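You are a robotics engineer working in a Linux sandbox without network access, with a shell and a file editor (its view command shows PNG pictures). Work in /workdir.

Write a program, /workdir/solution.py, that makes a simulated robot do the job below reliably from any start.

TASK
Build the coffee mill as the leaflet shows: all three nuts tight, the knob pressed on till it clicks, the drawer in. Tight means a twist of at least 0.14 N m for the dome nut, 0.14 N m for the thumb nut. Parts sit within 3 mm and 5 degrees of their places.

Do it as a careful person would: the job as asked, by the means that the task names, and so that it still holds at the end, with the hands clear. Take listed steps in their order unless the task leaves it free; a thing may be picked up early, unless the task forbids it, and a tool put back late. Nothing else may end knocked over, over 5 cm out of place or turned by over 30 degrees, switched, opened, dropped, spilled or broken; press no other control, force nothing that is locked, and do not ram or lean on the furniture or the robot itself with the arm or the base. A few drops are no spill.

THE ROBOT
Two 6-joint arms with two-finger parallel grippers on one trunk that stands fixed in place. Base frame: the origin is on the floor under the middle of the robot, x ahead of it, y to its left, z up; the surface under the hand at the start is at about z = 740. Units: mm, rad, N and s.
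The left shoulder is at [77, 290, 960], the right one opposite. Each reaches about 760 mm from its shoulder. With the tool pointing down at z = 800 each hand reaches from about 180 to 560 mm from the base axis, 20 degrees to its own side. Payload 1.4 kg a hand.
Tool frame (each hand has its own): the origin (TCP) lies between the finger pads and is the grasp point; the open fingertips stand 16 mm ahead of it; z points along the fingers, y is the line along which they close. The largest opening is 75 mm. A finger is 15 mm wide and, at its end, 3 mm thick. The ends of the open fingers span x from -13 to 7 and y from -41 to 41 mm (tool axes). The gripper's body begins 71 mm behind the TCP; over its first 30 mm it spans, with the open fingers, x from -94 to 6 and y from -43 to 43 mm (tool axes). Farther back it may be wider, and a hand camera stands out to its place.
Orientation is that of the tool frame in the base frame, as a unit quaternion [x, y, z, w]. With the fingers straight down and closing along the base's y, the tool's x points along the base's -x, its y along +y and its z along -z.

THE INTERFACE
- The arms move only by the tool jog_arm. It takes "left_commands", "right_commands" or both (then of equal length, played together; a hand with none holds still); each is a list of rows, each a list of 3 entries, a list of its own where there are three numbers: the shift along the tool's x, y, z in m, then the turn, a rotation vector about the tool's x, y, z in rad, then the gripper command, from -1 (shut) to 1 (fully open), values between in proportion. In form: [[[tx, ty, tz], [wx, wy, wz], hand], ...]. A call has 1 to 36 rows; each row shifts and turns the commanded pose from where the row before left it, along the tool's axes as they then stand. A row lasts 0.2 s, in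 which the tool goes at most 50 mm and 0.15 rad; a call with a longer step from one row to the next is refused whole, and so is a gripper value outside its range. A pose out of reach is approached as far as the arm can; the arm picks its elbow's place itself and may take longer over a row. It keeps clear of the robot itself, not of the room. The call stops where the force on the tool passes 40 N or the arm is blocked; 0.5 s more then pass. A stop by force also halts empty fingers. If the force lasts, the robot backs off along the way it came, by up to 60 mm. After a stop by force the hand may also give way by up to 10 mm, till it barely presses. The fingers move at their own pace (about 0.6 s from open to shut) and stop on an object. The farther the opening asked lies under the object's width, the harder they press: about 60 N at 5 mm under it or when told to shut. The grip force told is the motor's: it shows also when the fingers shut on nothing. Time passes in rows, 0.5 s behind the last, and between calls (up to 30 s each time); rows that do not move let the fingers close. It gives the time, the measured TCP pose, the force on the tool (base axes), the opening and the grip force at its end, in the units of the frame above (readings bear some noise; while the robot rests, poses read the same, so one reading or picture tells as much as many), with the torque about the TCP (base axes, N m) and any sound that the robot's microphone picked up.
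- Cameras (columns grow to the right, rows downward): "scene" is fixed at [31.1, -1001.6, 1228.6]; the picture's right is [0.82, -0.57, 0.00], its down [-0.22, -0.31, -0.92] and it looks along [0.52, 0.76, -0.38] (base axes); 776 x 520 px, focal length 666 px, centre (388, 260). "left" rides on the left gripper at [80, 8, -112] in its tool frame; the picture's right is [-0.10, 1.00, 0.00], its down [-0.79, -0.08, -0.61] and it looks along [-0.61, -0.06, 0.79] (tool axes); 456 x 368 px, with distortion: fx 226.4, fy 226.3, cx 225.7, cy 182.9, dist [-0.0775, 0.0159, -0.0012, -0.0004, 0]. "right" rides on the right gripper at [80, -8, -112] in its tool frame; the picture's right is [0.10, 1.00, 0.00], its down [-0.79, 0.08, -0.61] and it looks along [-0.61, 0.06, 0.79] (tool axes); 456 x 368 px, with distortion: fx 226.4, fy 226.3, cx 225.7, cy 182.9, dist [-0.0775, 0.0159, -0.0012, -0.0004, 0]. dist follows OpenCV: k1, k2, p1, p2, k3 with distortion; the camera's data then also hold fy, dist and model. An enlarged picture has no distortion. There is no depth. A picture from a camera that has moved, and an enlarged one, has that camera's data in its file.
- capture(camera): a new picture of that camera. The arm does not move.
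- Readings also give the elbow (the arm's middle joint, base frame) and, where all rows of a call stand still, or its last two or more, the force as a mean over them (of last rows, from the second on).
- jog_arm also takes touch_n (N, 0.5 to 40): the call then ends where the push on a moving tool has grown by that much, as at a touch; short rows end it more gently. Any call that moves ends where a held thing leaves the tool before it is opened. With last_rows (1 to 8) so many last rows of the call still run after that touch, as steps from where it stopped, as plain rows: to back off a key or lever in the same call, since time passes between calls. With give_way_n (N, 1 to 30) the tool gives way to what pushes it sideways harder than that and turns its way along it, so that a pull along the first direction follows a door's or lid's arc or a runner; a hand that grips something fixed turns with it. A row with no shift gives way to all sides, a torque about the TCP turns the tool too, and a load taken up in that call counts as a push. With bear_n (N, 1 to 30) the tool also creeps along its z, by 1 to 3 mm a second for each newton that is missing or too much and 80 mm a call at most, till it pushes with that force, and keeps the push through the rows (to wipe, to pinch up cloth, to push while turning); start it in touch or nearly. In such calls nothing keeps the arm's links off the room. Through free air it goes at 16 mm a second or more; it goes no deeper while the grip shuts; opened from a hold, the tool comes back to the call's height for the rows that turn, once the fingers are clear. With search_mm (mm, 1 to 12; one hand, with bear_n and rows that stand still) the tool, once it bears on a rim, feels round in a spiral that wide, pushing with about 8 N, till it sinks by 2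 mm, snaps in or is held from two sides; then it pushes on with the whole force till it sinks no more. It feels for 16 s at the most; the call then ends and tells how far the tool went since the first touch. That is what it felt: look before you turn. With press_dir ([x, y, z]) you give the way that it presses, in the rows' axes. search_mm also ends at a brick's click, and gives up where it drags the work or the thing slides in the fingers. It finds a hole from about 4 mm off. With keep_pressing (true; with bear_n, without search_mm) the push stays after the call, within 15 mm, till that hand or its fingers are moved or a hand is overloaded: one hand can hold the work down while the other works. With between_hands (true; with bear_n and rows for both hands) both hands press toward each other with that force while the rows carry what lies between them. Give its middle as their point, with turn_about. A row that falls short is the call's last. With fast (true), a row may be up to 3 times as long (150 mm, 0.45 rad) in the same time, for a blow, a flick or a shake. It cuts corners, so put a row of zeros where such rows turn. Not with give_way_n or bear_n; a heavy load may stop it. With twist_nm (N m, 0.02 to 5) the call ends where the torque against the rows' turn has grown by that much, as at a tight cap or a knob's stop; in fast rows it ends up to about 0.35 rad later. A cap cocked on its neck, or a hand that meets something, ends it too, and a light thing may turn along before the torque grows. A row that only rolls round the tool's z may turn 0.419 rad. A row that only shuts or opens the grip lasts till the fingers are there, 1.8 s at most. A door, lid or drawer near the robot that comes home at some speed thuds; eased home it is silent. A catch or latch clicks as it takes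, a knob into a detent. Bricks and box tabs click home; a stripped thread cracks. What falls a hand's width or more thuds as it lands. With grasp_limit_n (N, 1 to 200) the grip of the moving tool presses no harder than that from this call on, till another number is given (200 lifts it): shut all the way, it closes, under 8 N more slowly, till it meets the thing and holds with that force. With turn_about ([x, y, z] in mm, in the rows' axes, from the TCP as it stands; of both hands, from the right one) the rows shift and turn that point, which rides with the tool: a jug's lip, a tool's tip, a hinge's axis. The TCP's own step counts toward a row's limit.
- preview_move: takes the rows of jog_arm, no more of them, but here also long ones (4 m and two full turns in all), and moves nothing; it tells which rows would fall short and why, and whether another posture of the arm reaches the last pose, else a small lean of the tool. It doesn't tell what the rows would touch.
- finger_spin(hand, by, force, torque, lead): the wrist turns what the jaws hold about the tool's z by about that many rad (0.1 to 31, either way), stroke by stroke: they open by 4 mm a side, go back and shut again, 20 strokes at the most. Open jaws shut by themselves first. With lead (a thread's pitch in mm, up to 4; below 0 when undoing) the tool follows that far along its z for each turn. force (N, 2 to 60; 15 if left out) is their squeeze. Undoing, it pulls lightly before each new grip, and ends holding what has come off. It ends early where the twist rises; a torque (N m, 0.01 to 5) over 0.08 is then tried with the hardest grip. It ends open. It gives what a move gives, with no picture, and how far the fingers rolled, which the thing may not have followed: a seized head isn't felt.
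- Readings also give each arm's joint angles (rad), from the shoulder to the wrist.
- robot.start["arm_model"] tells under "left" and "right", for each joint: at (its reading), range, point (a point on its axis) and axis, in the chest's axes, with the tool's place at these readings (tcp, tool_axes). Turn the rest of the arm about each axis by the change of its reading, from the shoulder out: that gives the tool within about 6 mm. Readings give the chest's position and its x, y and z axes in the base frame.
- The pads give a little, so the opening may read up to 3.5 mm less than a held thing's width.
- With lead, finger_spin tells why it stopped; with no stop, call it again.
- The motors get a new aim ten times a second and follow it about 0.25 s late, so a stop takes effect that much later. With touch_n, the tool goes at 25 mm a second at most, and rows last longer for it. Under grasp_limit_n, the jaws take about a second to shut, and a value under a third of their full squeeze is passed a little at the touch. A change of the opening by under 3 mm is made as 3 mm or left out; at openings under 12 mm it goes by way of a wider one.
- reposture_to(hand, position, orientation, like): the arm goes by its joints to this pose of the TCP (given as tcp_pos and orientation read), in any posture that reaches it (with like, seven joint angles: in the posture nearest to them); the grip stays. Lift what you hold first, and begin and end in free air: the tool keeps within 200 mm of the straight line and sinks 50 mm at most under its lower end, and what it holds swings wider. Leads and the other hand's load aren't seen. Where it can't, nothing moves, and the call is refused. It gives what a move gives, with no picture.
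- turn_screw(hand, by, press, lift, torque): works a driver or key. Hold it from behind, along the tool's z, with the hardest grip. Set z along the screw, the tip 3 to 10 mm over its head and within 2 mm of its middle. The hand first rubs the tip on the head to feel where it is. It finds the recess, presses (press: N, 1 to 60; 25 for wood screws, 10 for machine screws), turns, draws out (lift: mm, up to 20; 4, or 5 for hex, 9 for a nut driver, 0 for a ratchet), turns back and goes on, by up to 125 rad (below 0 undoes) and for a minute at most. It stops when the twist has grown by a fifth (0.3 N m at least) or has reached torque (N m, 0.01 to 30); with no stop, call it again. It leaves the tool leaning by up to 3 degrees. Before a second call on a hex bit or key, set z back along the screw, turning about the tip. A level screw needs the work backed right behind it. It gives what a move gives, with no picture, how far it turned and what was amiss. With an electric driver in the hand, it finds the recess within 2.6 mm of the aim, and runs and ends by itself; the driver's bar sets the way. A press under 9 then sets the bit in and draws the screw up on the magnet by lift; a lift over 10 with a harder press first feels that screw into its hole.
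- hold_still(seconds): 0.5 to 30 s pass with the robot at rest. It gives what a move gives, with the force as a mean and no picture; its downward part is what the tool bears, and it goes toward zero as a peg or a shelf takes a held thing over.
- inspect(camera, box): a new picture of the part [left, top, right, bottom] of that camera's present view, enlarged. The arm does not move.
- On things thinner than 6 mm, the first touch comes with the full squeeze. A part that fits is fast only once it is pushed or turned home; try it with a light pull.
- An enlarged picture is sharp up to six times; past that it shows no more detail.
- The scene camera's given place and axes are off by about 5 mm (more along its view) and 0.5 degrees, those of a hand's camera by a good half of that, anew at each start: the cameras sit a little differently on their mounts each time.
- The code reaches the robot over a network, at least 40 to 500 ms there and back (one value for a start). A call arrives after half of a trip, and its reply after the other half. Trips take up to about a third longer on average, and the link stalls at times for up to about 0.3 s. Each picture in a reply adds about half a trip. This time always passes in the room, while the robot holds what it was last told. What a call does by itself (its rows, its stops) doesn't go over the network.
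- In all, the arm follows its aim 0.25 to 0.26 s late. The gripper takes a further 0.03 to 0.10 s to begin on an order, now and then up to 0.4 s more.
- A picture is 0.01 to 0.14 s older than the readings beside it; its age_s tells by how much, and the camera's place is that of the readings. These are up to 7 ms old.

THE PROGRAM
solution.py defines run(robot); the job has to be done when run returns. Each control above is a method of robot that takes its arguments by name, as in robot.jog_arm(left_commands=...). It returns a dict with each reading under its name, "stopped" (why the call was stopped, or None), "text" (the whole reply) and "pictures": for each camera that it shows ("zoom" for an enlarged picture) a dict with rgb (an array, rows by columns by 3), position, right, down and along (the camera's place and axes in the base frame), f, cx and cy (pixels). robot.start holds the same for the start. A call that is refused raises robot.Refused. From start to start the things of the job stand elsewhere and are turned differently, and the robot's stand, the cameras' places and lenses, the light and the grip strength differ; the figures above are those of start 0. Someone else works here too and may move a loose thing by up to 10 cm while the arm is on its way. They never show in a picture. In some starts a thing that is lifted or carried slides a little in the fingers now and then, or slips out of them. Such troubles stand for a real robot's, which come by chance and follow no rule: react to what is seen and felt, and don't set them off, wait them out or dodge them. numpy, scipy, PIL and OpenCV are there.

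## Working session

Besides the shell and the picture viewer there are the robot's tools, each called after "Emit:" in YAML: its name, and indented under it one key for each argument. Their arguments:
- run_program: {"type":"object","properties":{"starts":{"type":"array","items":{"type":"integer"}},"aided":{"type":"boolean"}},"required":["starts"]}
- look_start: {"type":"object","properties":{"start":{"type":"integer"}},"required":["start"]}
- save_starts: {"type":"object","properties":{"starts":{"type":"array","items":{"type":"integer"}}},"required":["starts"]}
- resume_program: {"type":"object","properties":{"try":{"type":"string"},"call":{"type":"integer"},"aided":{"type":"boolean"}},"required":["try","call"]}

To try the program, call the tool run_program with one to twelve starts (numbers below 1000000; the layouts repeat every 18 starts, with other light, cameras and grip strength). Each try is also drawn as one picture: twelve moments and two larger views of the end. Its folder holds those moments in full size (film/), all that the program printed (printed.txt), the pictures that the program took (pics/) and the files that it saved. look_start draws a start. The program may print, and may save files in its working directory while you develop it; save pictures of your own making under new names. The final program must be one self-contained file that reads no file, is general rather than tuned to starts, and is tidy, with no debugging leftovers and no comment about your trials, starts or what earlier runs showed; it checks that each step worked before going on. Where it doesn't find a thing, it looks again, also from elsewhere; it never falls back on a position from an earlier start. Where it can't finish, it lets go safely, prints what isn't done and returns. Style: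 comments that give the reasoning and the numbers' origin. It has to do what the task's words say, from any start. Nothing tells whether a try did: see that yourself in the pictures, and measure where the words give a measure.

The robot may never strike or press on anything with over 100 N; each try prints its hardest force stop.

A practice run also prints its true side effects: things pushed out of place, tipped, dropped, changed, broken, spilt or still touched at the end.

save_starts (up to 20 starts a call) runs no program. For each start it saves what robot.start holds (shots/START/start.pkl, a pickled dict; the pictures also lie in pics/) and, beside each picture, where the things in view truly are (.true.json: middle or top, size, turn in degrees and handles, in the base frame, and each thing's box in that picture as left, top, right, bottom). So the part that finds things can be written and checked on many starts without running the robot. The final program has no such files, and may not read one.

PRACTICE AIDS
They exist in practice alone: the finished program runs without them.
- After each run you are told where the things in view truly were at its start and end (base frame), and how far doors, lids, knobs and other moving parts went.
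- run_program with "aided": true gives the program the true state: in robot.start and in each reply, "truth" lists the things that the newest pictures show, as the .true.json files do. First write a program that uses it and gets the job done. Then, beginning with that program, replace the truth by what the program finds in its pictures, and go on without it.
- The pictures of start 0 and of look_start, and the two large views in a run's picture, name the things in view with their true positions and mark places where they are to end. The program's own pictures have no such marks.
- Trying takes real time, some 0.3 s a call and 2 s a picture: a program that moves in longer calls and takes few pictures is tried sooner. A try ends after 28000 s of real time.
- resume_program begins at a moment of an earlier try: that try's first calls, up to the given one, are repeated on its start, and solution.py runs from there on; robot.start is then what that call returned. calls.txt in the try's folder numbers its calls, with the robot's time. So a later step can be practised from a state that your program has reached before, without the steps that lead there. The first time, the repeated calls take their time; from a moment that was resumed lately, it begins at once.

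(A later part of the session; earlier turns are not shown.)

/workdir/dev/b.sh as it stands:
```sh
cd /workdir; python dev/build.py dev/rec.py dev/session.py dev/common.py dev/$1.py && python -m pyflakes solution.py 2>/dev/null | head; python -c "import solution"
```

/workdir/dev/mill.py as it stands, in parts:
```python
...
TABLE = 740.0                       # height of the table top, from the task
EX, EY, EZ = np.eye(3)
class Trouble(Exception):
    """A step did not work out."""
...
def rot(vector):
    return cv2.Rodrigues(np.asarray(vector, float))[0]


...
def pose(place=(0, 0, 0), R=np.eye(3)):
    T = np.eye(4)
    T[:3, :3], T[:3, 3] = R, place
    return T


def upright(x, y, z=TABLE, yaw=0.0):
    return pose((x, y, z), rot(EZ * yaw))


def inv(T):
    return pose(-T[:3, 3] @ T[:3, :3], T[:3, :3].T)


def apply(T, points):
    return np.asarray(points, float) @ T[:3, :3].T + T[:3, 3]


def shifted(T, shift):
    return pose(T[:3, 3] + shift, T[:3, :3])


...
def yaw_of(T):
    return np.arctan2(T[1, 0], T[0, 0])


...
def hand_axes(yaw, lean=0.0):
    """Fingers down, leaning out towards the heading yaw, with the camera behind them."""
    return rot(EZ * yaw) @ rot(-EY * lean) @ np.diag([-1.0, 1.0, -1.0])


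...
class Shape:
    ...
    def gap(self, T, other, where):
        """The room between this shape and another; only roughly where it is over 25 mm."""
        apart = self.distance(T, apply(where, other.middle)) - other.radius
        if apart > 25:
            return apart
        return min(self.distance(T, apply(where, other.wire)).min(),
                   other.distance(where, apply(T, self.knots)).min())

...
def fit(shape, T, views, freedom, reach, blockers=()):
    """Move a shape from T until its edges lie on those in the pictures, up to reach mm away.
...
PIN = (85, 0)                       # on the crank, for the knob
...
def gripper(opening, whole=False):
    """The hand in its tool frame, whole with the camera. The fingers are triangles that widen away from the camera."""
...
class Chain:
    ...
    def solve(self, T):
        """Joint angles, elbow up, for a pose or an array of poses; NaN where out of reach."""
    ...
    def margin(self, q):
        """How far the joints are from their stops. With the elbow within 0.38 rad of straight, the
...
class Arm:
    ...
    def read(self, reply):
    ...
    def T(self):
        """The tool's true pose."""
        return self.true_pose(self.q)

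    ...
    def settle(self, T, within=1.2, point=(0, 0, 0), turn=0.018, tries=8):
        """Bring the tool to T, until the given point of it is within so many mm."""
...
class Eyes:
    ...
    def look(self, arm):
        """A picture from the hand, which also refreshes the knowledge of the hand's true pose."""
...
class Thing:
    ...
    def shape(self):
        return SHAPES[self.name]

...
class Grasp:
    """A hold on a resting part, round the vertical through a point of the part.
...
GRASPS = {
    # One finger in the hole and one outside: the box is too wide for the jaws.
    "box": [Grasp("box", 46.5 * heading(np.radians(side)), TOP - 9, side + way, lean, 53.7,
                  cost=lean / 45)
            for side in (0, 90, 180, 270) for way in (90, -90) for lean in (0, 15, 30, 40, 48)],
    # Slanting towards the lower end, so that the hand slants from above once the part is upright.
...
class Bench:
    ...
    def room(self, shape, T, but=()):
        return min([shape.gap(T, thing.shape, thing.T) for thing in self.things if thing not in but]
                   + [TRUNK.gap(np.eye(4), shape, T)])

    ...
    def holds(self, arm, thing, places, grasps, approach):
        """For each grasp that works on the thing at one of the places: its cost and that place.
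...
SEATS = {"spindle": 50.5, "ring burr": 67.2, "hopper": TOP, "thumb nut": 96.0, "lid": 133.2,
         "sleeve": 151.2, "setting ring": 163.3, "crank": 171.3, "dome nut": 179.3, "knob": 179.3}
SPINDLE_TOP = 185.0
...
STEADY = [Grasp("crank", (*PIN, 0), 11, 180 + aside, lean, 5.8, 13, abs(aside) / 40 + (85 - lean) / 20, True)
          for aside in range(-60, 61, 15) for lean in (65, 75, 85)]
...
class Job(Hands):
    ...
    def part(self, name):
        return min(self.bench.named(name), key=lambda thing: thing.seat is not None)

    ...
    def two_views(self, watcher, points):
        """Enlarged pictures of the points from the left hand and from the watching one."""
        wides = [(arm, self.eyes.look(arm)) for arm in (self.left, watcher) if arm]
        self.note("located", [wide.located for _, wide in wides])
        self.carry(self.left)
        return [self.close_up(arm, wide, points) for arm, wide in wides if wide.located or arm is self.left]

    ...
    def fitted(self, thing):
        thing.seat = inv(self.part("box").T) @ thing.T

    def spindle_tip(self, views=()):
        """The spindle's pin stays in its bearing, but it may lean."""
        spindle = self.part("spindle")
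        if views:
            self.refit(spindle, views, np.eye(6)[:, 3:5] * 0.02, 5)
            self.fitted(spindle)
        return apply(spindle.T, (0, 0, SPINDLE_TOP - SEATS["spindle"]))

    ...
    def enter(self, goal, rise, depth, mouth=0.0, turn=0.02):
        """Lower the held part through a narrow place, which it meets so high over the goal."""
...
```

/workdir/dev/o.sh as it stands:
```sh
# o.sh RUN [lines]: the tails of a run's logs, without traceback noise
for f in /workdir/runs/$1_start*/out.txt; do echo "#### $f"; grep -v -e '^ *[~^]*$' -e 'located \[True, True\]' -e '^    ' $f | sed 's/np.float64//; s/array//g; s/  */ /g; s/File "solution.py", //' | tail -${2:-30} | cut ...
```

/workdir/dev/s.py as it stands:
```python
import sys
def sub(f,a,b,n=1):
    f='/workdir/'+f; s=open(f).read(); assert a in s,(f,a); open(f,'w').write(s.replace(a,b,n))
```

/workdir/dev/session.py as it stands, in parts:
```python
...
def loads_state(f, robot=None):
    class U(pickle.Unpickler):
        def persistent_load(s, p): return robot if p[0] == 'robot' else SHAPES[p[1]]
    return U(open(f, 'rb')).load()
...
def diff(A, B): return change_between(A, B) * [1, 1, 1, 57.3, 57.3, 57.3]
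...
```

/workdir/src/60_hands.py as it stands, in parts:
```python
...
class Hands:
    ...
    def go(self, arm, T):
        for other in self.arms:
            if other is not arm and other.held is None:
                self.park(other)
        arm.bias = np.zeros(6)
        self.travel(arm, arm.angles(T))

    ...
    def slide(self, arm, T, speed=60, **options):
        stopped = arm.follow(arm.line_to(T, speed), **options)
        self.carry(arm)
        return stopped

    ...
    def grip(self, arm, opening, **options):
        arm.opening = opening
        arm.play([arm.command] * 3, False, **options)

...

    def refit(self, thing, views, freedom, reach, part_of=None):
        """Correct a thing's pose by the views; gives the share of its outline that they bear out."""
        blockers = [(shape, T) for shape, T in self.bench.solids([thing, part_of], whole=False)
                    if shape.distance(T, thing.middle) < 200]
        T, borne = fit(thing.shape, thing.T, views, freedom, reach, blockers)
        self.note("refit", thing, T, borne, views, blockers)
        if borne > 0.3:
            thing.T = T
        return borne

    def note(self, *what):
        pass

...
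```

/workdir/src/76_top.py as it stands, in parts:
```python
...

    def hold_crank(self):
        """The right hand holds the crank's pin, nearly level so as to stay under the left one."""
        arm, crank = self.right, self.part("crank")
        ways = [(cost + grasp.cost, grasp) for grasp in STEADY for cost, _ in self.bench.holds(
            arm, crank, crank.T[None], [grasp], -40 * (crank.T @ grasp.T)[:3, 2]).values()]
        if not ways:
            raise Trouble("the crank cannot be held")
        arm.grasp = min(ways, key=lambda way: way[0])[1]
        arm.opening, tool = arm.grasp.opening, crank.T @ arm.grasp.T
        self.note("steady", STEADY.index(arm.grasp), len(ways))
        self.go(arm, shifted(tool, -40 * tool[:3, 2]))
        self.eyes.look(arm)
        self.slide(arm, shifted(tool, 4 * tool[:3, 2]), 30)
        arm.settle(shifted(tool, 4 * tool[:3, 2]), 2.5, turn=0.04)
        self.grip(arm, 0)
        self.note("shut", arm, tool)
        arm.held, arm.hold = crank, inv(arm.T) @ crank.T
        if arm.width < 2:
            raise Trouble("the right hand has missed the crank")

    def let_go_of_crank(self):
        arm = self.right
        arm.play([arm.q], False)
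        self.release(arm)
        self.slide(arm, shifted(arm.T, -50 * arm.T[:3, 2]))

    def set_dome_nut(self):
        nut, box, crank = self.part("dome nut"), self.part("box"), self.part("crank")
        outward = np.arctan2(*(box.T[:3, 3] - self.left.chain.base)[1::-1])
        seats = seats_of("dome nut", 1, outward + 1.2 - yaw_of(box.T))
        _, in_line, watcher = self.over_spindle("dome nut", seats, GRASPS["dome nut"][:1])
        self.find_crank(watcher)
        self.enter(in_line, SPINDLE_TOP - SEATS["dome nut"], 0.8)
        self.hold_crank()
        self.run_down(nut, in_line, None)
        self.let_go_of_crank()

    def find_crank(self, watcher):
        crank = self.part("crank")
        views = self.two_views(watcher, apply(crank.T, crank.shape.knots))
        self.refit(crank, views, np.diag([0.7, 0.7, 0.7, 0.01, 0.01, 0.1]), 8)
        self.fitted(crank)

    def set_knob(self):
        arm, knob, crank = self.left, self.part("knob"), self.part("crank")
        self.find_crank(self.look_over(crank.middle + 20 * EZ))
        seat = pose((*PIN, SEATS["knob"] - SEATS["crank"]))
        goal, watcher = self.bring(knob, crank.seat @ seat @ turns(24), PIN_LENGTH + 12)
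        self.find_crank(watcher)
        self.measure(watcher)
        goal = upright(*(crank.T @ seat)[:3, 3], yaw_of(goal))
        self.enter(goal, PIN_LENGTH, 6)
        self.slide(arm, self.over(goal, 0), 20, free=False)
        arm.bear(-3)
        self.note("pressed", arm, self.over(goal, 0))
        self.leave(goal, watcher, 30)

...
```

View /workdir/v/a.png

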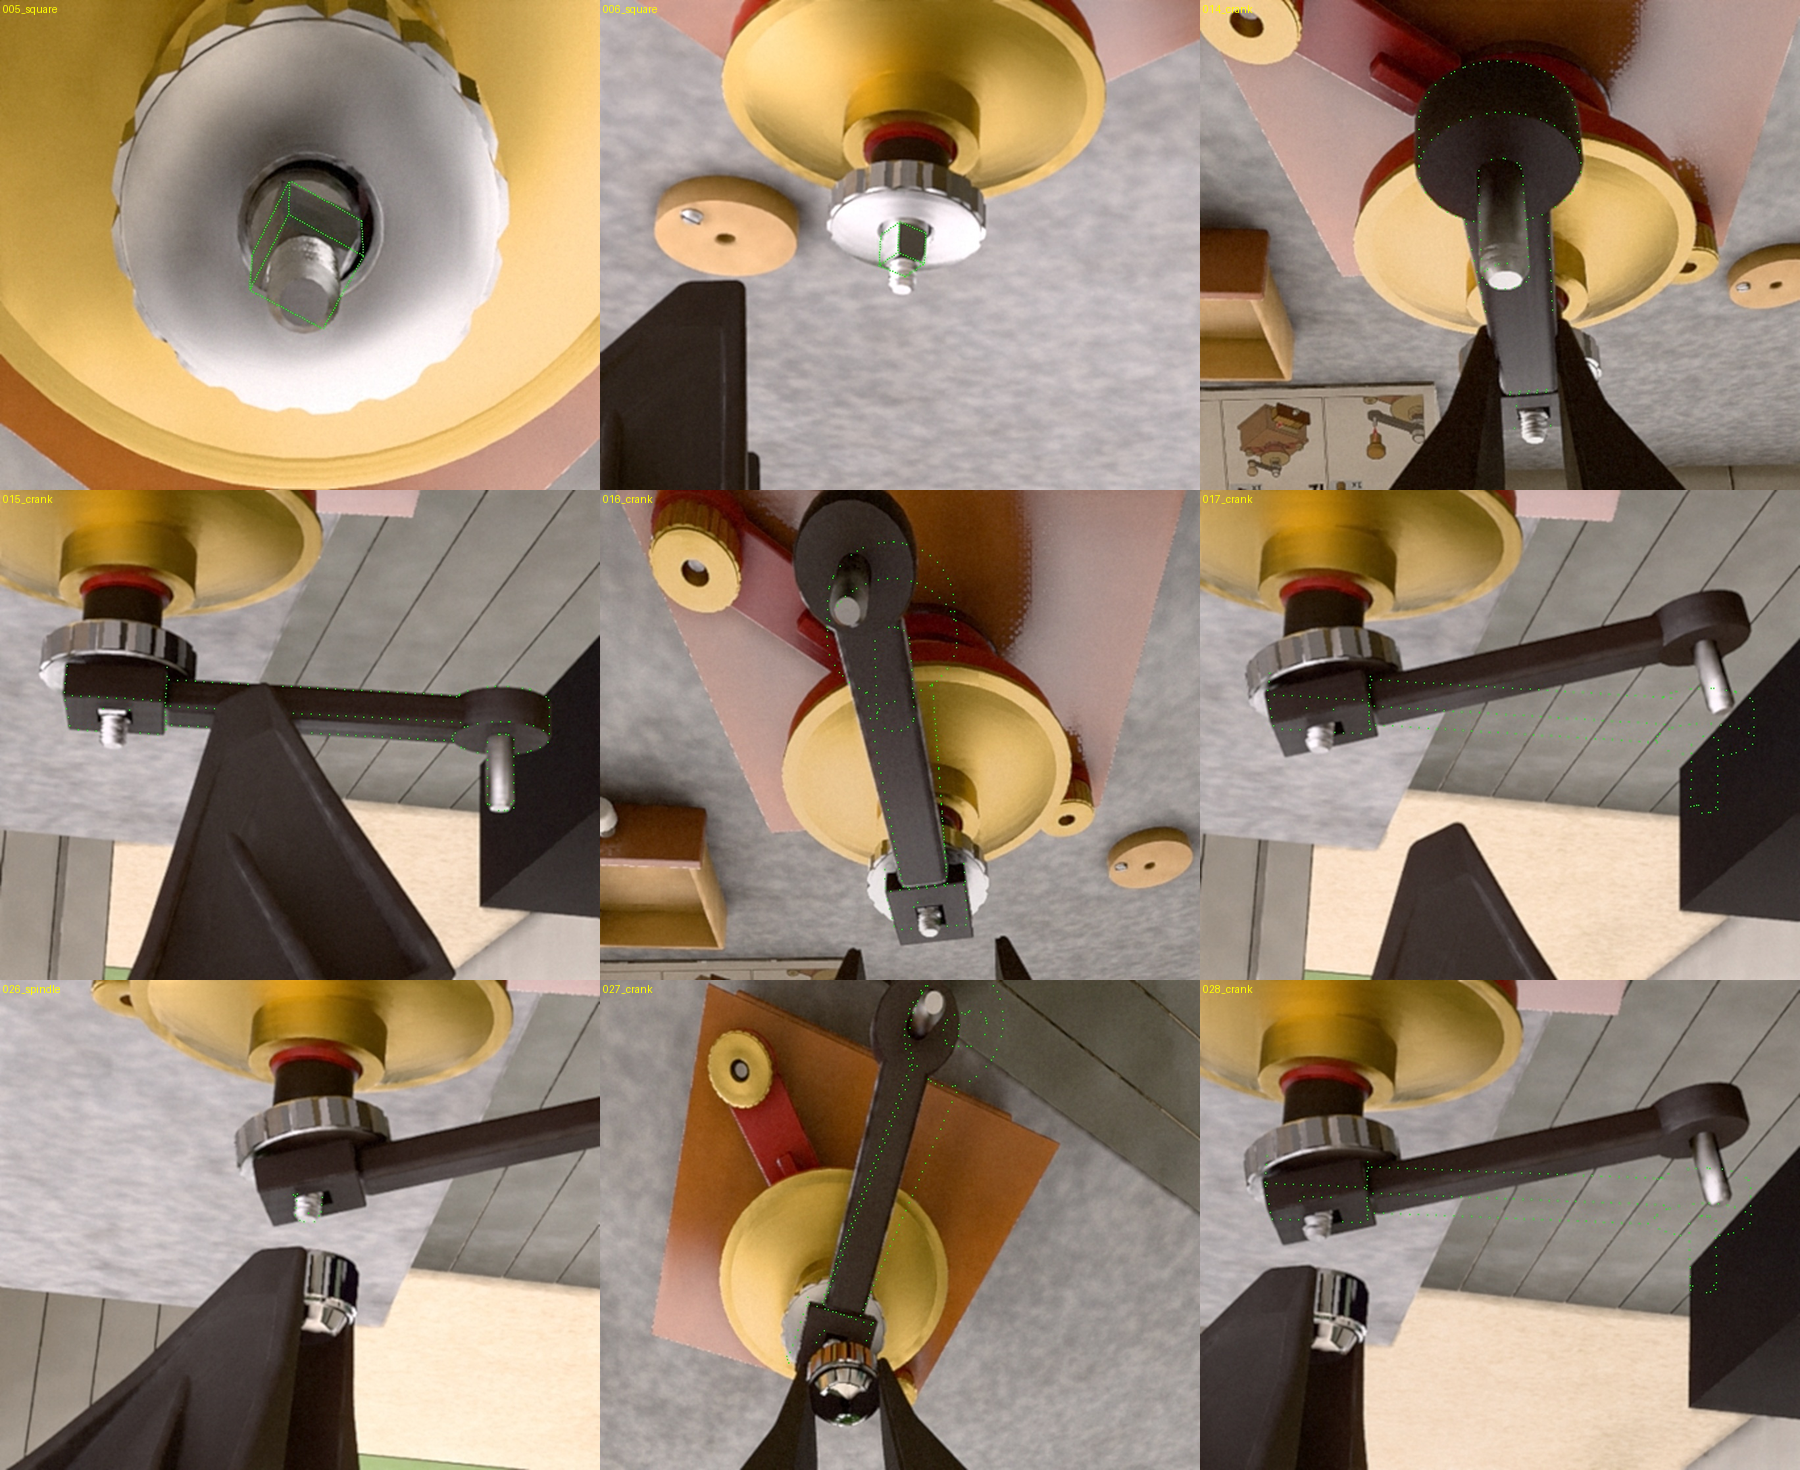

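```bash
cd /workdir; python - <<'E'
import sys; sys.path.insert(0,'dev')
from s import sub
s=open('src/76_top.py').read()
a=s.index('    def hold_crank'); b=s.index('    def let_go_of_crank')
s=s[:a]+'''    def hold_crank(self):
        """The right hand takes the crank's pin, from the side so as to stay under the left one,
        and lifts the crank level."""
        arm, crank = self.right, self.part("crank")
        level = upright(*self.spindle_tip()[:2], TABLE + SEATS["crank"] - 1, yaw_of(crank.T))
        ways = [(sum(costs), grasp) for grasp in STEADY for costs in [
            [cost for T in (crank.T, level) for cost, _ in self.bench.holds(
                arm, crank, T[None], [grasp], -40 * (T @ grasp.T)[:3, 2]).values()] + [2 * grasp.cost]]
                if len(costs) == 3]
        if not ways:
            raise Trouble("the crank cannot be held")
        arm.grasp = min(ways, key=lambda way: way[0])[1]
        arm.opening, tool = arm.grasp.opening, crank.T @ arm.grasp.T
        self.note("steady", STEADY.index(arm.grasp), len(ways))
        self.go(arm, shifted(tool, -40 * tool[:3, 2]))
        self.eyes.look(arm)
        self.slide(arm, shifted(tool, 4 * tool[:3, 2]), 30)
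        arm.settle(shifted(tool, 4 * tool[:3, 2]), 2.5, turn=0.04)
        self.grip(arm, 0)
        self.note("shut", arm, tool)
        arm.held, arm.hold = crank, inv(arm.T) @ crank.T
        if arm.width < 2:
            raise Trouble("the right hand has missed the crank")
        self.slide(arm, level @ inv(arm.hold), 20, free=False)
        self.note("level", arm, level @ inv(arm.hold), diff(level, crank.T))

'''+s[b:]
s=s.replace('''        self.enter(in_line, SPINDLE_TOP - SEATS["dome nut"], 0.8)
        self.hold_crank()
''','''        self.hold_crank()
        self.enter(in_line, SPINDLE_TOP - SEATS["dome nut"], 0.8)
''')
a=s.index('    def find_crank'); b=s.index('    def set_knob')
s=s[:a]+'''    def find_crank(self, watcher):
        """Until its nut is on, the crank hangs down by up to a quarter of a radian."""
        crank = self.part("crank")
        level = upright(*self.spindle_tip()[:2], TABLE + SEATS["crank"], yaw_of(crank.T))
        poses = [level @ pose(15 * droop * EZ, rot(droop * EY)) for droop in (0, 0.12, 0.24)]
        views = self.two_views(watcher, np.vstack([apply(T, crank.shape.knots) for T in poses]))
        self.refit(crank, views, np.diag([1, 1, 1, 0.05, 0.05, 0.1]), 8, starts=poses)
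        self.fitted(crank)

'''+s[b:]
open('src/76_top.py','w').write(s)
sub('src/60_hands.py','''reach, part_of=None):''','''reach, part_of=None, starts=None):''')
sub('src/60_hands.py','''        T, borne = fit(thing.shape, thing.T, views, freedom, reach, blockers)
''','''        T, borne = max((fit(thing.shape, start, views, freedom, reach, blockers)
                        for start in starts or [thing.T]), key=lambda result: result[1])
''')
E
sh dev/b.sh e8
```

```text
(no output)
```

Emit:
resume_program:
  try: "030_start7"
  call: 800
  aided: true

```text
start 7: the program ran to its end; ended at 1231 s after 43 calls; force stops 0; side effects: cm acorn is still touched; picture: runs/031_start7/film.png
truly, at the start (base frame, mm): mill box middle [542.0, 114.0, 792.0], turned -156.0 degrees; burr spindle middle [321.0, 416.0, 749.0], turned 124.0 degrees; ring burr middle [317.0, 269.0, 756.0], turned 11.0 degrees; mill hopper middle [566.0, 450.0, 771.0], turned 81.0 degrees; hopper lid middle [363.0, 526.0, 748.0], turned 166.0 degrees; spacer sleeve middle [488.0, 302.0, 746.0], turned 36.0 degrees; grind setting ring middle [374.0, -39.0, 744.0], turned 65.0 degrees; mill crank middle [412.0, -155.0, 752.0], turned 141.0 degrees; grounds drawer middle [569.0, -87.0, 760.0], turned -93.0 degrees; thumb nut middle [382.0, 119.0, 746.0], turned 59.0 degrees; thumb nut middle [337.0, 132.0, 746.0], turned 69.0 degrees; dome nut middle [302.0, -209.0, 749.0], turned 65.0 degrees; crank knob middle [389.0, -268.0, 753.0], turned 171.0 degrees
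truly, at the end (base frame, mm): mill box middle [349.0, 92.0, 792.0], turned -172.0 degrees; burr spindle middle [349.0, 92.0, 859.0], turned 103.0 degrees; ring burr middle [349.0, 92.0, 824.0], turned -128.0 degrees; mill hopper middle [350.0, 92.0, 860.0], turned 53.0 degrees; hopper lid middle [349.0, 92.0, 881.0], turned 38.0 degrees; spacer sleeve middle [350.0, 92.0, 897.0], turned -6.0 degrees; grind setting ring middle [349.0, 91.0, 909.0], turned 23.0 degrees; mill crank middle [306.0, 82.0, 914.0], turned -167.0 degrees; grounds drawer middle [569.0, -87.0, 760.0], turned -93.0 degrees; thumb nut middle [303.0, 31.0, 842.0], turned -14.0 degrees; thumb nut middle [395.0, 153.0, 842.0], turned -167.0 degrees; dome nut middle [348.0, 93.0, 945.0], turned 137.0 degrees; crank knob middle [389.0, -268.0, 753.0], turned 171.0 degrees
```

```bash
cd /workdir; sh dev/o.sh 031 130 230 | tail -n +12
```

```text
[825 1212s] shut left [-0.58 0.6 0.22 0.06 0.07 -0.02] F [ 1.2 -1.9 1.9] w 18.9 
[826 1212s] borne left [ 0.02 -0.03 -40.01 0.02 0.02 -0. ] F [-1.5 -1.2 0.2] w 18.9 
[827 1214s] lifted left [-1.31 1.97 -6.64 0.69 0.52 0.02] F [ 2.1 -1.8 -0.1] w 18.9 
[835 1228s] refit box 0.67 [ 0.12 0.26 0. 0. 0. -0.06] at [ 349.34 94.37 740. -172.29 0. ] snap 4
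[839 1228s] refit dome nut 0.76 [-1.08 -0.74 0.48 -0.9 0.72 0.08] at [347.76 95.56 937.31 33.41 1.1 ] snap 6
[839 1228s] refit spindle 0.63 [ 0. 0. 0. -0.54 -0.56 -0. ] at [350.65 95.12 791.62 127.56 0.97] snap 8
[843 1228s] refit crank 0.48 [ -0.49 0.3 2.51 4.47 -15.03 4.14] at [ 349.63 94.35 914.18 -168.53 15.64] snap 10
[843 1228s] steady 25 2
Traceback (most recent call last):
millmod.Trouble: the right hand finds no free way
```

```bash
cd /workdir; cat > dev/t10.py <<'E'
from off import *
job,n,t=loads_state('runs/030_start7/ck_0800_crank.pkl')
a=job.right; crank=job.part('crank'); box=job.part('box')
level=upright(349.3,94.3,TABLE+171.3,np.radians(-170))
droop=level@pose(3.6*EZ,rot(0.25*EY))
L=job.left
outward=np.arctan2(*(box.T[:3,3]-L.chain.base)[1::-1]); print(np.degrees(outward))
g0=GRASPS['dome nut'][0]
for aside in range(-30,106,15):
  for lean in (45,55,65,75,85):
    g=Grasp("crank", (*PIN, 0), 11, 180 + aside, lean, 5.8, 13, 0, True)
    out=[]
    for T in (droop,level):
        tool=T@g.T; pre=shifted(tool,-40*tool[:3,2])
        out+= [a.chain.margin(a.chain.solve(tool)),a.chain.margin(a.chain.solve(pre)),job.bench.room(gripper(32,True),tool,[crank])]
    fr=[int(gripper(36,True).gap(upright(349.3,94.3,TABLE+181,outward+np.radians(y))@g0.T,gripper(6,True),tool)) for y in range(120,-121,-20)]
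    print(aside,lean,np.array(out),fr)
E
python dev/t10.py
```

```text
-35.42863410962788
-30 45 [ 0.22  0.07 16.84  0.17 -0.04 27.69] [4, 10, -6, -16, -11, -13, -6, 10, 4, 4, -2, -14, -17]
-30 55 [-0.   -0.19 -8.09  0.09 -0.14 29.95] [23, 18, 7, -8, -13, -14, -6, 16, 19, 21, 14, -7, -16]
-30 65 [ -0.4   -0.58 -31.69  -0.06  -0.31  18.47] [34, 31, 17, -1, -4, -7, -1, 24, 30, 34, 28, 4, -5]
-30 75 [ -1.04  -1.08 -37.05  -0.34  -0.61  -5.92] [43, 37, 39, 12, 3, 5, 11, 36, 39, 43, 37, 16, 1]
-30 85 [ -1.34  -1.37 -37.25  -0.84  -1.02 -27.9 ] [45, 41, 49, 25, 17, 20, 24, 40, 44, 42, 41, 24, 4]
-15 45 [ 0.53  0.51 14.57  0.54  0.36 33.65] [9, 7, -11, -17, -14, -14, -6, 10, 8, 9, -4, -17, -17]
-15 55 [  0.34   0.33 -10.33   0.59   0.39  37.  ] [27, 18, 1, -10, -12, -12, -1, 23, 23, 27, 8, -11, -15]
-15 65 [  0.16   0.07 -33.79   0.41   0.37  18.47] [38, 34, 12, -3, -5, -6, 9, 35, 34, 38, 25, -1, -6]
-15 75 [ -0.08  -0.97 -37.03   0.23   0.22  -5.92] [44, 38, 29, 10, 9, 8, 19, 38, 44, 44, 34, 11, 1]
-15 85 [ -1.75  -1.42 -37.11   0.05  -0.4  -27.9 ] [48, 42, 43, 22, 25, 22, 32, 42, 47, 48, 39, 18, 4]
0 45 [ 0.61  0.57 14.85  0.86  0.7  35.67] [11, 4, -15, -16, -17, -16, -8, 10, 11, 4, -6, -17, -17]
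0 55 [  0.45   0.39 -10.05   0.69   0.65  27.24] [22, 13, -6, -12, -12, -9, 6, 22, 24, 22, 4, -14, -14]
0 65 [  0.3    0.22 -33.46   0.52   0.47  18.47] [38, 32, 8, -4, -4, -3, 21, 35, 38, 34, 16, -3, -2]
0 75 [  0.22   0.11 -35.94   0.37   0.29  -5.92] [43, 40, 19, 10, 11, 11, 35, 40, 46, 43, 29, 6, 2]
0 85 [ -0.63  -0.96 -36.65   0.25   0.15 -28.07] [46, 43, 32, 24, 26, 25, 46, 44, 49, 46, 35, 10, 4]
15 45 [ 0.77  0.72 14.57  0.86  0.77 33.59] [9, 0, -15, -16, -15, -15, -1, 7, 8, 2, -11, -17, -17]
15 55 [  0.66   0.58 -10.33   0.8    0.7   37.06] [22, 12, -12, -13, -12, -7, 10, 25, 27, 15, -1, -16, -14]
15 65 [  0.57   0.46 -33.05   0.75   0.67  18.47] [36, 22, 2, -4, -5, 2, 30, 34, 37, 30, 5, -6, 0]
15 75 [  0.15   0.12 -35.84   0.64   0.54  -5.92] [40, 33, 10, 11, 8, 15, 42, 40, 45, 39, 17, 2, 2]
15 85 [ -0.41  -0.58 -36.61   0.45   0.45 -27.84] [44, 42, 20, 26, 21, 26, 46, 44, 48, 40, 24, 4, 5]
30 45 [ 0.78  0.64 16.84  0.79  0.67 27.57] [7, 2, -12, -17, -15, -12, 4, 6, 4, 0, -13, -17, -17]
30 55 [ 0.64  0.57 -8.09  0.72  0.57 30.07] [20, 5, -16, -16, -12, -4, 16, 22, 22, 9, -8, -16, -16]
30 65 [  0.5    0.39 -27.99   0.68   0.53  18.47] [29, 13, -4, -6, -4, 7, 33, 34, 34, 20, -1, -9, -5]
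30 75 [  0.13   0.08 -35.9    0.52   0.43  -5.92] [37, 17, 2, 5, 6, 25, 40, 41, 43, 31, 8, 0, 2]
30 85 [ -0.36  -0.52 -25.4    0.34   0.29 -26.57] [41, 30, 18, 19, 20, 37, 43, 43, 47, 36, 11, 3, 4]
45 45 [ 0.73  0.57 21.49  0.76  0.62 27.26] [4, 1, -16, -15, -15, -10, 4, 6, 4, -3, -16, -23, -20]
45 55 [ 0.59  0.5  -2.35  0.67  0.51 27.81] [18, 1, -15, -16, -12, -1, 18, 15, 14, 2, -14, -17, -16]
45 65 [  0.44   0.31 -16.76   0.61   0.46  18.47] [26, 4, -11, -9, -4, 13, 28, 28, 27, 9, -10, -14, -11]
45 75 [ 0.17  0.12 -9.88  0.45  0.33 -3.59] [30, 7, 0, 0, 6, 34, 34, 39, 35, 18, 3, -3, 2]
45 85 [ -0.3   -0.48  -2.83   0.29   0.19 -16.49] [40, 17, 13, 10, 19, 45, 40, 43, 40, 21, 6, 1, 4]
60 45 [ 0.71  0.55 28.21  0.76  0.62 37.69] [6, -4, -13, -16, -15, -7, 5, 1, 0, -7, -16, -27, -25]
60 55 [ 0.6   0.49 17.06  0.68  0.51 35.55] [14, -5, -14, -15, -12, 3, 10, 10, 6, -4, -16, -18, -17]
60 65 [ 0.44  0.32 17.56  0.62  0.46 22.37] [19, -5, -14, -15, -6, 20, 24, 23, 14, 0, -16, -17, -17]
60 75 [ 0.28  0.18 24.02  0.46  0.34 13.63] [21, -5, -4, -3, 9, 35, 30, 33, 25, 3, -7, -7, -8]
60 85 [-0.18 -0.33 24.72  0.29  0.2  17.93] [29, 6, 6, 6, 22, 44, 34, 40, 30, 7, -2, 1, 0]
75 45 [ 0.73  0.57 29.38  0.8   0.68 25.53] [6, -9, -14, -15, -17, -7, 5, -3, -4, -10, -17, -28, -32]
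75 55 [ 0.67  0.52 28.39  0.72  0.59 35.04] [11, -10, -16, -16, -12, 3, 5, 4, 0, -10, -17, -24, -21]
75 65 [ 0.52  0.42 30.72  0.69  0.55 36.9 ] [11, -15, -14, -17, -4, 18, 12, 12, 5, -10, -15, -17, -17]
75 75 [ 0.41  0.29 33.33  0.54  0.45 40.15] [11, -8, -10, -3, 11, 24, 24, 24, 10, -10, -14, -16, -16]
75 85 [ 0.03 -0.05 33.39  0.35  0.31 45.06] [11, 5, 5, 3, 26, 36, 31, 30, 16, -9, -10, -6, -9]
90 45 [ 0.78  0.65 27.44  0.87  0.79 25.59] [0, -21, -19, -15, -16, -10, 1, -5, -6, -17, -17, -26, -31]
90 55 [ 0.75  0.61 29.53  0.82  0.72 35.49] [0, -11, -18, -14, -12, 1, 1, -3, -5, -18, -23, -31, -24]
90 65 [ 0.67  0.62 31.79  0.71  0.64 37.13] [-3, -11, -15, -17, -3, 9, 2, 2, -4, -15, -20, -21, -17]
90 75 [ 0.57  0.5  33.36  0.6   0.5  40.42] [-7, -12, -6, -4, 13, 11, 13, 8, -3, -16, -16, -17, -17]
90 85 [ 0.33  0.36 33.36  0.48  0.41 44.53] [3, 3, 5, 4, 25, 24, 24, 16, -2, -17, -17, -17, -15]
105 45 [ 0.86  0.76 28.65  0.82  0.66 34.95] [-24, -20, -28, -16, -16, -9, -5, -10, -17, -17, -23, -28, -29]
105 55 [ 0.83  0.75 29.93  0.67  0.63 36.06] [-21, -15, -19, -15, -12, -2, -7, -8, -16, -19, -24, -30, -26]
105 65 [ 0.64  0.58 32.83  0.5   0.45 33.8 ] [-21, -15, -16, -14, -5, 0, -7, -8, -17, -21, -27, -24, -18]
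105 75 [ 0.46  0.38 31.7   0.34  0.27 33.23] [-9, -12, -9, -3, 9, 0, -1, -5, -16, -17, -17, -17, -17]
105 85 [ 0.29  0.19 29.95  0.21  0.12 30.41] [3, 3, 5, 7, 10, 9, 6, -3, -17, -17, -17, -17, -17]
```

```bash
cd /workdir; cat > dev/t10.py <<'E'
from off import *
job,n,t=loads_state('runs/030_start7/ck_0800_crank.pkl')
a=job.right; crank=job.part('crank'); box=job.part('box')
L=job.left
outward=np.arctan2(*(box.T[:3,3]-L.chain.base)[1::-1]); print(np.degrees(outward))
g0=GRASPS['dome nut'][0]
for cy in (-170,):
 level=upright(349.3,94.3,TABLE+171.3,np.radians(cy))
 for towards in list(range(-135,-44,15)):
  for roll in (90,-90):
    R=hand_axes(np.radians(towards),np.pi/2)@rot(EZ*np.radians(roll))
    G=pose(np.array([52,0,4.1])-R@[0,0,8],R)
    tool=level@G
    out=[a.chain.margin(a.chain.solve(shifted(tool,-d*tool[:3,2]))) for d in (0,40,80)]+[job.bench.room(gripper(48,True),tool,[crank]),gripper(48,True).gap(tool,crank.shape,level),gripper(6,True).gap(tool,crank.shape,level)]
    fr=[int(gripper(36,True).gap(upright(349.3,94.3,TABLE+181,outward+np.radians(y))@g0.T,gripper(6,True),tool)) for y in range(120,-121,-20)]
    print(cy,towards,roll,np.array(out),a.chain.solve(tool),fr)
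E
python dev/t10.py
```

```text
-35.42863410962788
-170 -135 90 [-0.19 -0.35 -0.56 10.29 14.47 -0.1 ] [ 0.9   0.67  2.63 -1.73  1.51  1.57] [17, 17, 26, 32, 32, 22, 17, 16, 20, 15, 14, 21, 21]
-170 -135 -90 [-0.16 -0.31 -0.49  4.14  4.1  -4.76] [ 1.21  0.67  2.6  -1.7   1.82 -1.57] [15, 16, 26, 32, 36, 31, 24, 16, 16, 15, 14, 22, 24]
-170 -120 90 [-0.11 -0.24 -0.38  8.12 19.85 -0.1 ] [ 0.75  0.69  2.53 -1.65  1.1   1.57] [14, 16, 27, 32, 22, 16, 15, 16, 15, 12, 14, 18, 19]
-170 -120 -90 [-0.21 -0.37 -0.58  4.4   4.1  -2.24] [ 1.05  0.67  2.65 -1.75  1.4  -1.57] [18, 16, 20, 26, 31, 34, 22, 16, 18, 18, 15, 20, 22]
-170 -105 90 [ 0.   -0.08 -0.15  5.84 19.9  -0.1 ] [ 0.66  0.72  2.38 -1.53  0.75  1.57] [12, 16, 26, 18, 13, 11, 11, 11, 9, 10, 13, 14, 11]
-170 -105 -90 [-0.19 -0.31 -0.44 10.75  5.39 -1.1 ] [ 0.88  0.67  2.62 -1.72  0.97 -1.57] [22, 17, 24, 28, 34, 29, 20, 17, 22, 18, 16, 21, 18]
-170 -90 90 [ 0.14  0.09  0.06 -0.39 19.9  -0.1 ] [ 0.62  0.79  2.18 -1.4   0.44  1.57] [9, 15, 13, 7, 5, 5, 4, 3, 4, 6, 8, 5, 3]
-170 -90 -90 [-0.1  -0.17 -0.22  7.45 11.98 -0.1 ] [ 0.74  0.69  2.52 -1.64  0.57 -1.57] [19, 18, 27, 33, 34, 23, 18, 18, 16, 16, 16, 15, 18]
-170 -75 90 [ 0.14  0.05 -0.88 -2.73 19.9  -0.1 ] [ 0.61  0.87  1.95 -1.26  0.17  1.57] [5, 4, 0, -3, -4, -4, -4, -2, 0, 0, 0, -1, -3]
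-170 -75 -90 [ 0.02 -0.   -0.52  4.33 17.08 -0.1 ] [ 0.66  0.73  2.36 -1.52  0.22 -1.57] [16, 19, 28, 36, 24, 18, 16, 19, 10, 13, 10, 8, 15]
-170 -60 90 [-1.   -1.   -1.   -6.93 19.74 -1.1 ] [ 0.63   nan   nan   nan  0.07 -1.57] [-4, -4, -4, -4, -4, -4, -4, -4, -4, -5, -4, -4, -4]
-170 -60 -90 [-0.71 -0.74 -0.78  0.41 19.9  -0.1 ] [0.62 1.15 1.31 2.25 0.08 1.57] [14, 19, 30, 20, 15, 12, 14, 3, 6, 10, 4, 7, 9]
-170 -45 90 [-1.   -1.   -1.   -6.88 14.75 -1.1 ] [ 0.67   nan   nan   nan  0.29 -1.57] [-4, -3, -3, -6, -9, -6, -5, -6, -9, -6, -3, -3, -4]
-170 -45 -90 [-0.95 -1.07 -1.   -4.33 19.9  -0.1 ] [0.61 1.35 0.88 2.48 0.35 1.57] [11, 18, 15, 10, 7, 6, 0, -1, 3, 0, -3, 4, 2]
```

```bash
cd /workdir; cat > dev/t10.py <<'E'
from off import *
job,n,t=loads_state('runs/030_start7/ck_0800_crank.pkl')
a=job.right; crank=job.part('crank'); box=job.part('box')
L=job.left
outward=np.arctan2(*(box.T[:3,3]-L.chain.base)[1::-1]); print(np.degrees(outward))
g0=GRASPS['dome nut'][0]
for cy in (-170,-155,-140,-125,-110,-95,-80):
 level=upright(349.3,94.3,TABLE+171.3,np.radians(cy))
 droop=level@pose(3.6*EZ,rot(0.25*EY))
 for aside in range(-45,76,15):
  for lean in (55,65,75):
    g=Grasp("crank", (*PIN, 0), 11, 180 + aside, lean, 5.8, 13, 0, True)
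    m=[];r=[]
    for T in (droop,level):
        tool=T@g.T; pre=shifted(tool,-40*tool[:3,2]*(T is droop))
        m+= [a.chain.margin(a.chain.solve(tool)),a.chain.margin(a.chain.solve(pre))]; r+=[job.bench.room(gripper(32,True),x,[crank]) for x in (tool,pre)]
    if min(m)<0.12 or min(r)<6: continue
    fr=[int(gripper(36,True).gap(upright(349.3,94.3,TABLE+181,outward+np.radians(y))@g0.T,gripper(6,True),tool)) for y in range(120,-121,-20)]
    print(cy,aside,lean,round(min(m),2),round(min(r)),fr)
E
python dev/t10.py
```

```text
-35.42863410962788
-170 60 55 0.49 17 [14, -5, -14, -15, -12, 3, 10, 10, 6, -4, -16, -18, -17]
-170 60 75 0.18 9 [21, -5, -4, -3, 9, 35, 30, 33, 25, 3, -7, -7, -8]
-170 75 55 0.52 26 [11, -10, -16, -16, -12, 3, 5, 4, 0, -10, -17, -24, -21]
-170 75 65 0.42 31 [11, -15, -14, -17, -4, 18, 12, 12, 5, -10, -15, -17, -17]
-170 75 75 0.29 33 [11, -8, -10, -3, 11, 24, 24, 24, 10, -10, -14, -16, -16]
-155 45 55 0.4 17 [6, -15, -15, -13, -4, 12, 14, 15, 5, -11, -16, -16, -17]
-155 45 65 0.22 10 [11, -11, -9, -6, 7, 34, 29, 30, 13, -7, -13, -11, -14]
-155 60 55 0.47 28 [2, -15, -13, -14, -3, 10, 10, 8, 0, -16, -19, -19, -17]
-155 60 65 0.34 31 [2, -16, -15, -6, 11, 25, 22, 18, 4, -15, -16, -17, -17]
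-155 60 75 0.22 33 [2, -4, -4, 3, 31, 32, 33, 29, 9, -6, -9, -7, -9]
-155 75 55 0.57 25 [-8, -16, -11, -14, -1, 8, 4, 1, -6, -16, -24, -23, -17]
-155 75 65 0.55 30 [-11, -16, -14, -7, 14, 12, 12, 7, -5, -15, -17, -17, -17]
-155 75 75 0.44 33 [-9, -6, -6, 5, 24, 27, 25, 14, -4, -15, -17, -15, -11]
-140 30 55 0.34 20 [-7, -15, -13, -8, 7, 19, 23, 15, 0, -13, -16, -16, -16]
-140 30 65 0.17 22 [-2, -6, -5, 0, 19, 31, 34, 30, 8, -4, -6, -7, -6]
-140 45 55 0.46 28 [-10, -13, -16, -8, 8, 17, 16, 8, -5, -17, -16, -17, -16]
-140 45 65 0.31 26 [-10, -9, -7, 1, 29, 28, 29, 18, -1, -10, -12, -13, -9]
-140 45 75 0.19 32 [3, 0, 0, 15, 43, 37, 39, 29, 2, -6, 0, -2, 2]
-140 60 55 0.58 28 [-15, -11, -16, -5, 8, 10, 9, 2, -13, -19, -19, -17, -16]
-140 60 65 0.51 29 [-16, -12, -7, 5, 23, 24, 20, 8, -12, -15, -17, -17, -8]
-140 60 75 0.34 33 [-4, -5, 0, 23, 35, 33, 31, 15, -9, -11, -5, -11, 2]
-140 75 55 0.57 25 [-16, -12, -16, -5, 7, 4, 3, -3, -16, -23, -24, -17, -16]
-140 75 65 0.37 30 [-15, -14, -8, 8, 12, 13, 9, -1, -15, -15, -17, -17, -9]
-140 75 75 0.17 25 [-8, -7, 0, 28, 27, 25, 18, 1, -16, -17, -15, -16, 5]
-125 0 55 0.29 6 [-7, -12, -12, -8, 8, 20, 25, 18, 0, -12, -13, -13, -12]
-125 15 55 0.34 27 [-12, -13, -11, -2, 14, 26, 26, 12, -6, -16, -14, -14, -9]
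-125 15 65 0.18 25 [-1, -4, -2, 10, 35, 37, 36, 27, 6, -4, 0, -6, -1]
-125 30 55 0.47 30 [-16, -14, -10, 1, 21, 23, 18, 5, -14, -16, -16, -15, -7]
-125 30 65 0.32 26 [-7, -6, -2, 12, 30, 34, 32, 14, -1, -7, -6, -10, 0]
-125 45 55 0.57 28 [-15, -16, -9, 6, 18, 16, 11, 0, -14, -17, -17, -16, -6]
-125 45 65 0.39 26 [-11, -8, -2, 21, 27, 29, 23, 4, -7, -13, -12, -7, 4]
-125 45 75 0.23 32 [0, -1, 12, 41, 34, 39, 32, 10, -2, -1, 0, -3, 16]
-125 60 55 0.47 26 [-17, -15, -9, 7, 10, 10, 4, -8, -16, -18, -17, -16, -6]
-125 60 65 0.28 29 [-12, -10, 0, 21, 23, 23, 12, -5, -12, -17, -17, -10, 9]
-125 75 55 0.12 25 [-16, -16, -8, 8, 3, 4, -1, -14, -20, -24, -19, -17, -10]
-110 -45 55 0.44 6 [-9, -17, -13, -9, 12, 16, 16, 12, -4, -16, -17, -16, -17]
-110 -30 55 0.34 7 [-8, -13, -14, -6, 16, 19, 21, 14, -7, -16, -16, -16, -13]
-110 -15 55 0.32 16 [-10, -12, -12, -1, 23, 23, 27, 8, -11, -15, -15, -16, -7]
-110 -15 65 0.15 8 [-3, -5, -6, 9, 35, 34, 38, 25, -1, -6, -1, -4, 1]
-110 0 55 0.39 27 [-12, -12, -9, 6, 22, 24, 22, 4, -14, -14, -13, -12, -3]
-110 0 65 0.23 27 [-4, -4, -3, 21, 35, 38, 34, 16, -3, -2, 0, -5, 7]
-110 15 55 0.54 27 [-13, -12, -7, 10, 25, 27, 15, -1, -16, -14, -16, -12, 0]
-110 15 65 0.39 25 [-4, -5, 2, 30, 34, 37, 30, 5, -6, 0, -5, -3, 14]
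-110 30 55 0.47 30 [-16, -12, -4, 16, 22, 22, 9, -8, -16, -16, -16, -12, 3]
-110 30 65 0.29 25 [-6, -4, 7, 33, 34, 34, 20, -1, -9, -5, -11, -2, 19]
-110 30 75 0.14 26 [5, 6, 25, 40, 41, 43, 31, 8, 0, 2, 0, 7, 28]
-110 45 55 0.4 28 [-16, -12, -1, 18, 15, 14, 2, -14, -17, -16, -17, -11, 7]
-110 45 65 0.22 26 [-9, -4, 13, 28, 28, 27, 9, -10, -14, -11, -13, 0, 24]
-95 -45 55 0.41 20 [-13, -15, -15, 7, 15, 16, 14, 1, -16, -17, -16, -15, -10]
-95 -30 55 0.41 29 [-13, -16, -12, 12, 19, 21, 20, -3, -15, -16, -16, -12, -2]
-95 -30 65 0.23 26 [-9, -6, -4, 22, 33, 34, 33, 11, -4, -8, -6, -10, 3]
-95 -15 55 0.48 27 [-12, -13, -8, 20, 21, 22, 14, -6, -15, -16, -16, -10, 4]
-95 -15 65 0.32 25 [-5, -4, 4, 31, 34, 38, 28, 5, -5, -3, -4, -4, 12]
-95 0 55 0.58 27 [-12, -11, -1, 20, 23, 26, 9, -9, -15, -12, -15, -8, 10]
-95 0 65 0.46 27 [-4, -4, 12, 35, 36, 36, 20, 0, -3, 2, -4, 0, 20]
-95 15 55 0.4 27 [-12, -8, 7, 23, 28, 21, 4, -11, -16, -16, -14, -5, 15]
-95 15 65 0.22 25 [-6, 0, 22, 35, 38, 33, 11, -5, -3, -3, -5, 6, 29]
-95 30 55 0.35 29 [-13, -5, 11, 20, 23, 13, -4, -13, -16, -16, -14, -2, 20]
-80 -45 55 0.53 28 [-16, -15, 2, 18, 15, 16, 7, -12, -16, -16, -17, -14, 3]
-80 -45 65 0.34 26 [-9, -11, 5, 27, 29, 30, 24, 0, -14, -11, -15, -10, 10]
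-80 -45 75 0.14 31 [0, -1, 8, 31, 37, 39, 30, 9, -4, 2, -3, 3, 19]
-80 -30 55 0.61 30 [-16, -16, 6, 20, 22, 22, 2, -12, -16, -16, -16, -8, 9]
-80 -30 65 0.44 26 [-6, -4, 15, 30, 34, 34, 18, -2, -11, -5, -10, -1, 21]
-80 -15 55 0.53 27 [-13, -12, 13, 21, 25, 19, 0, -13, -16, -14, -15, 0, 16]
-80 -15 65 0.41 25 [-4, 2, 23, 36, 37, 33, 12, -4, -5, -1, -6, 7, 30]
-80 -15 75 0.16 27 [11, 12, 33, 41, 45, 40, 24, 2, 1, 2, 2, 18, 39]
-80 0 55 0.36 27 [-12, -5, 14, 22, 25, 14, -4, -13, -13, -15, -13, 5, 23]
-80 0 65 0.19 27 [-4, 9, 33, 38, 38, 24, 6, -4, 0, -4, -3, 18, 34]
-80 15 55 0.26 26 [-9, 2, 19, 27, 23, 8, -7, -15, -15, -15, -11, 9, 27]
```

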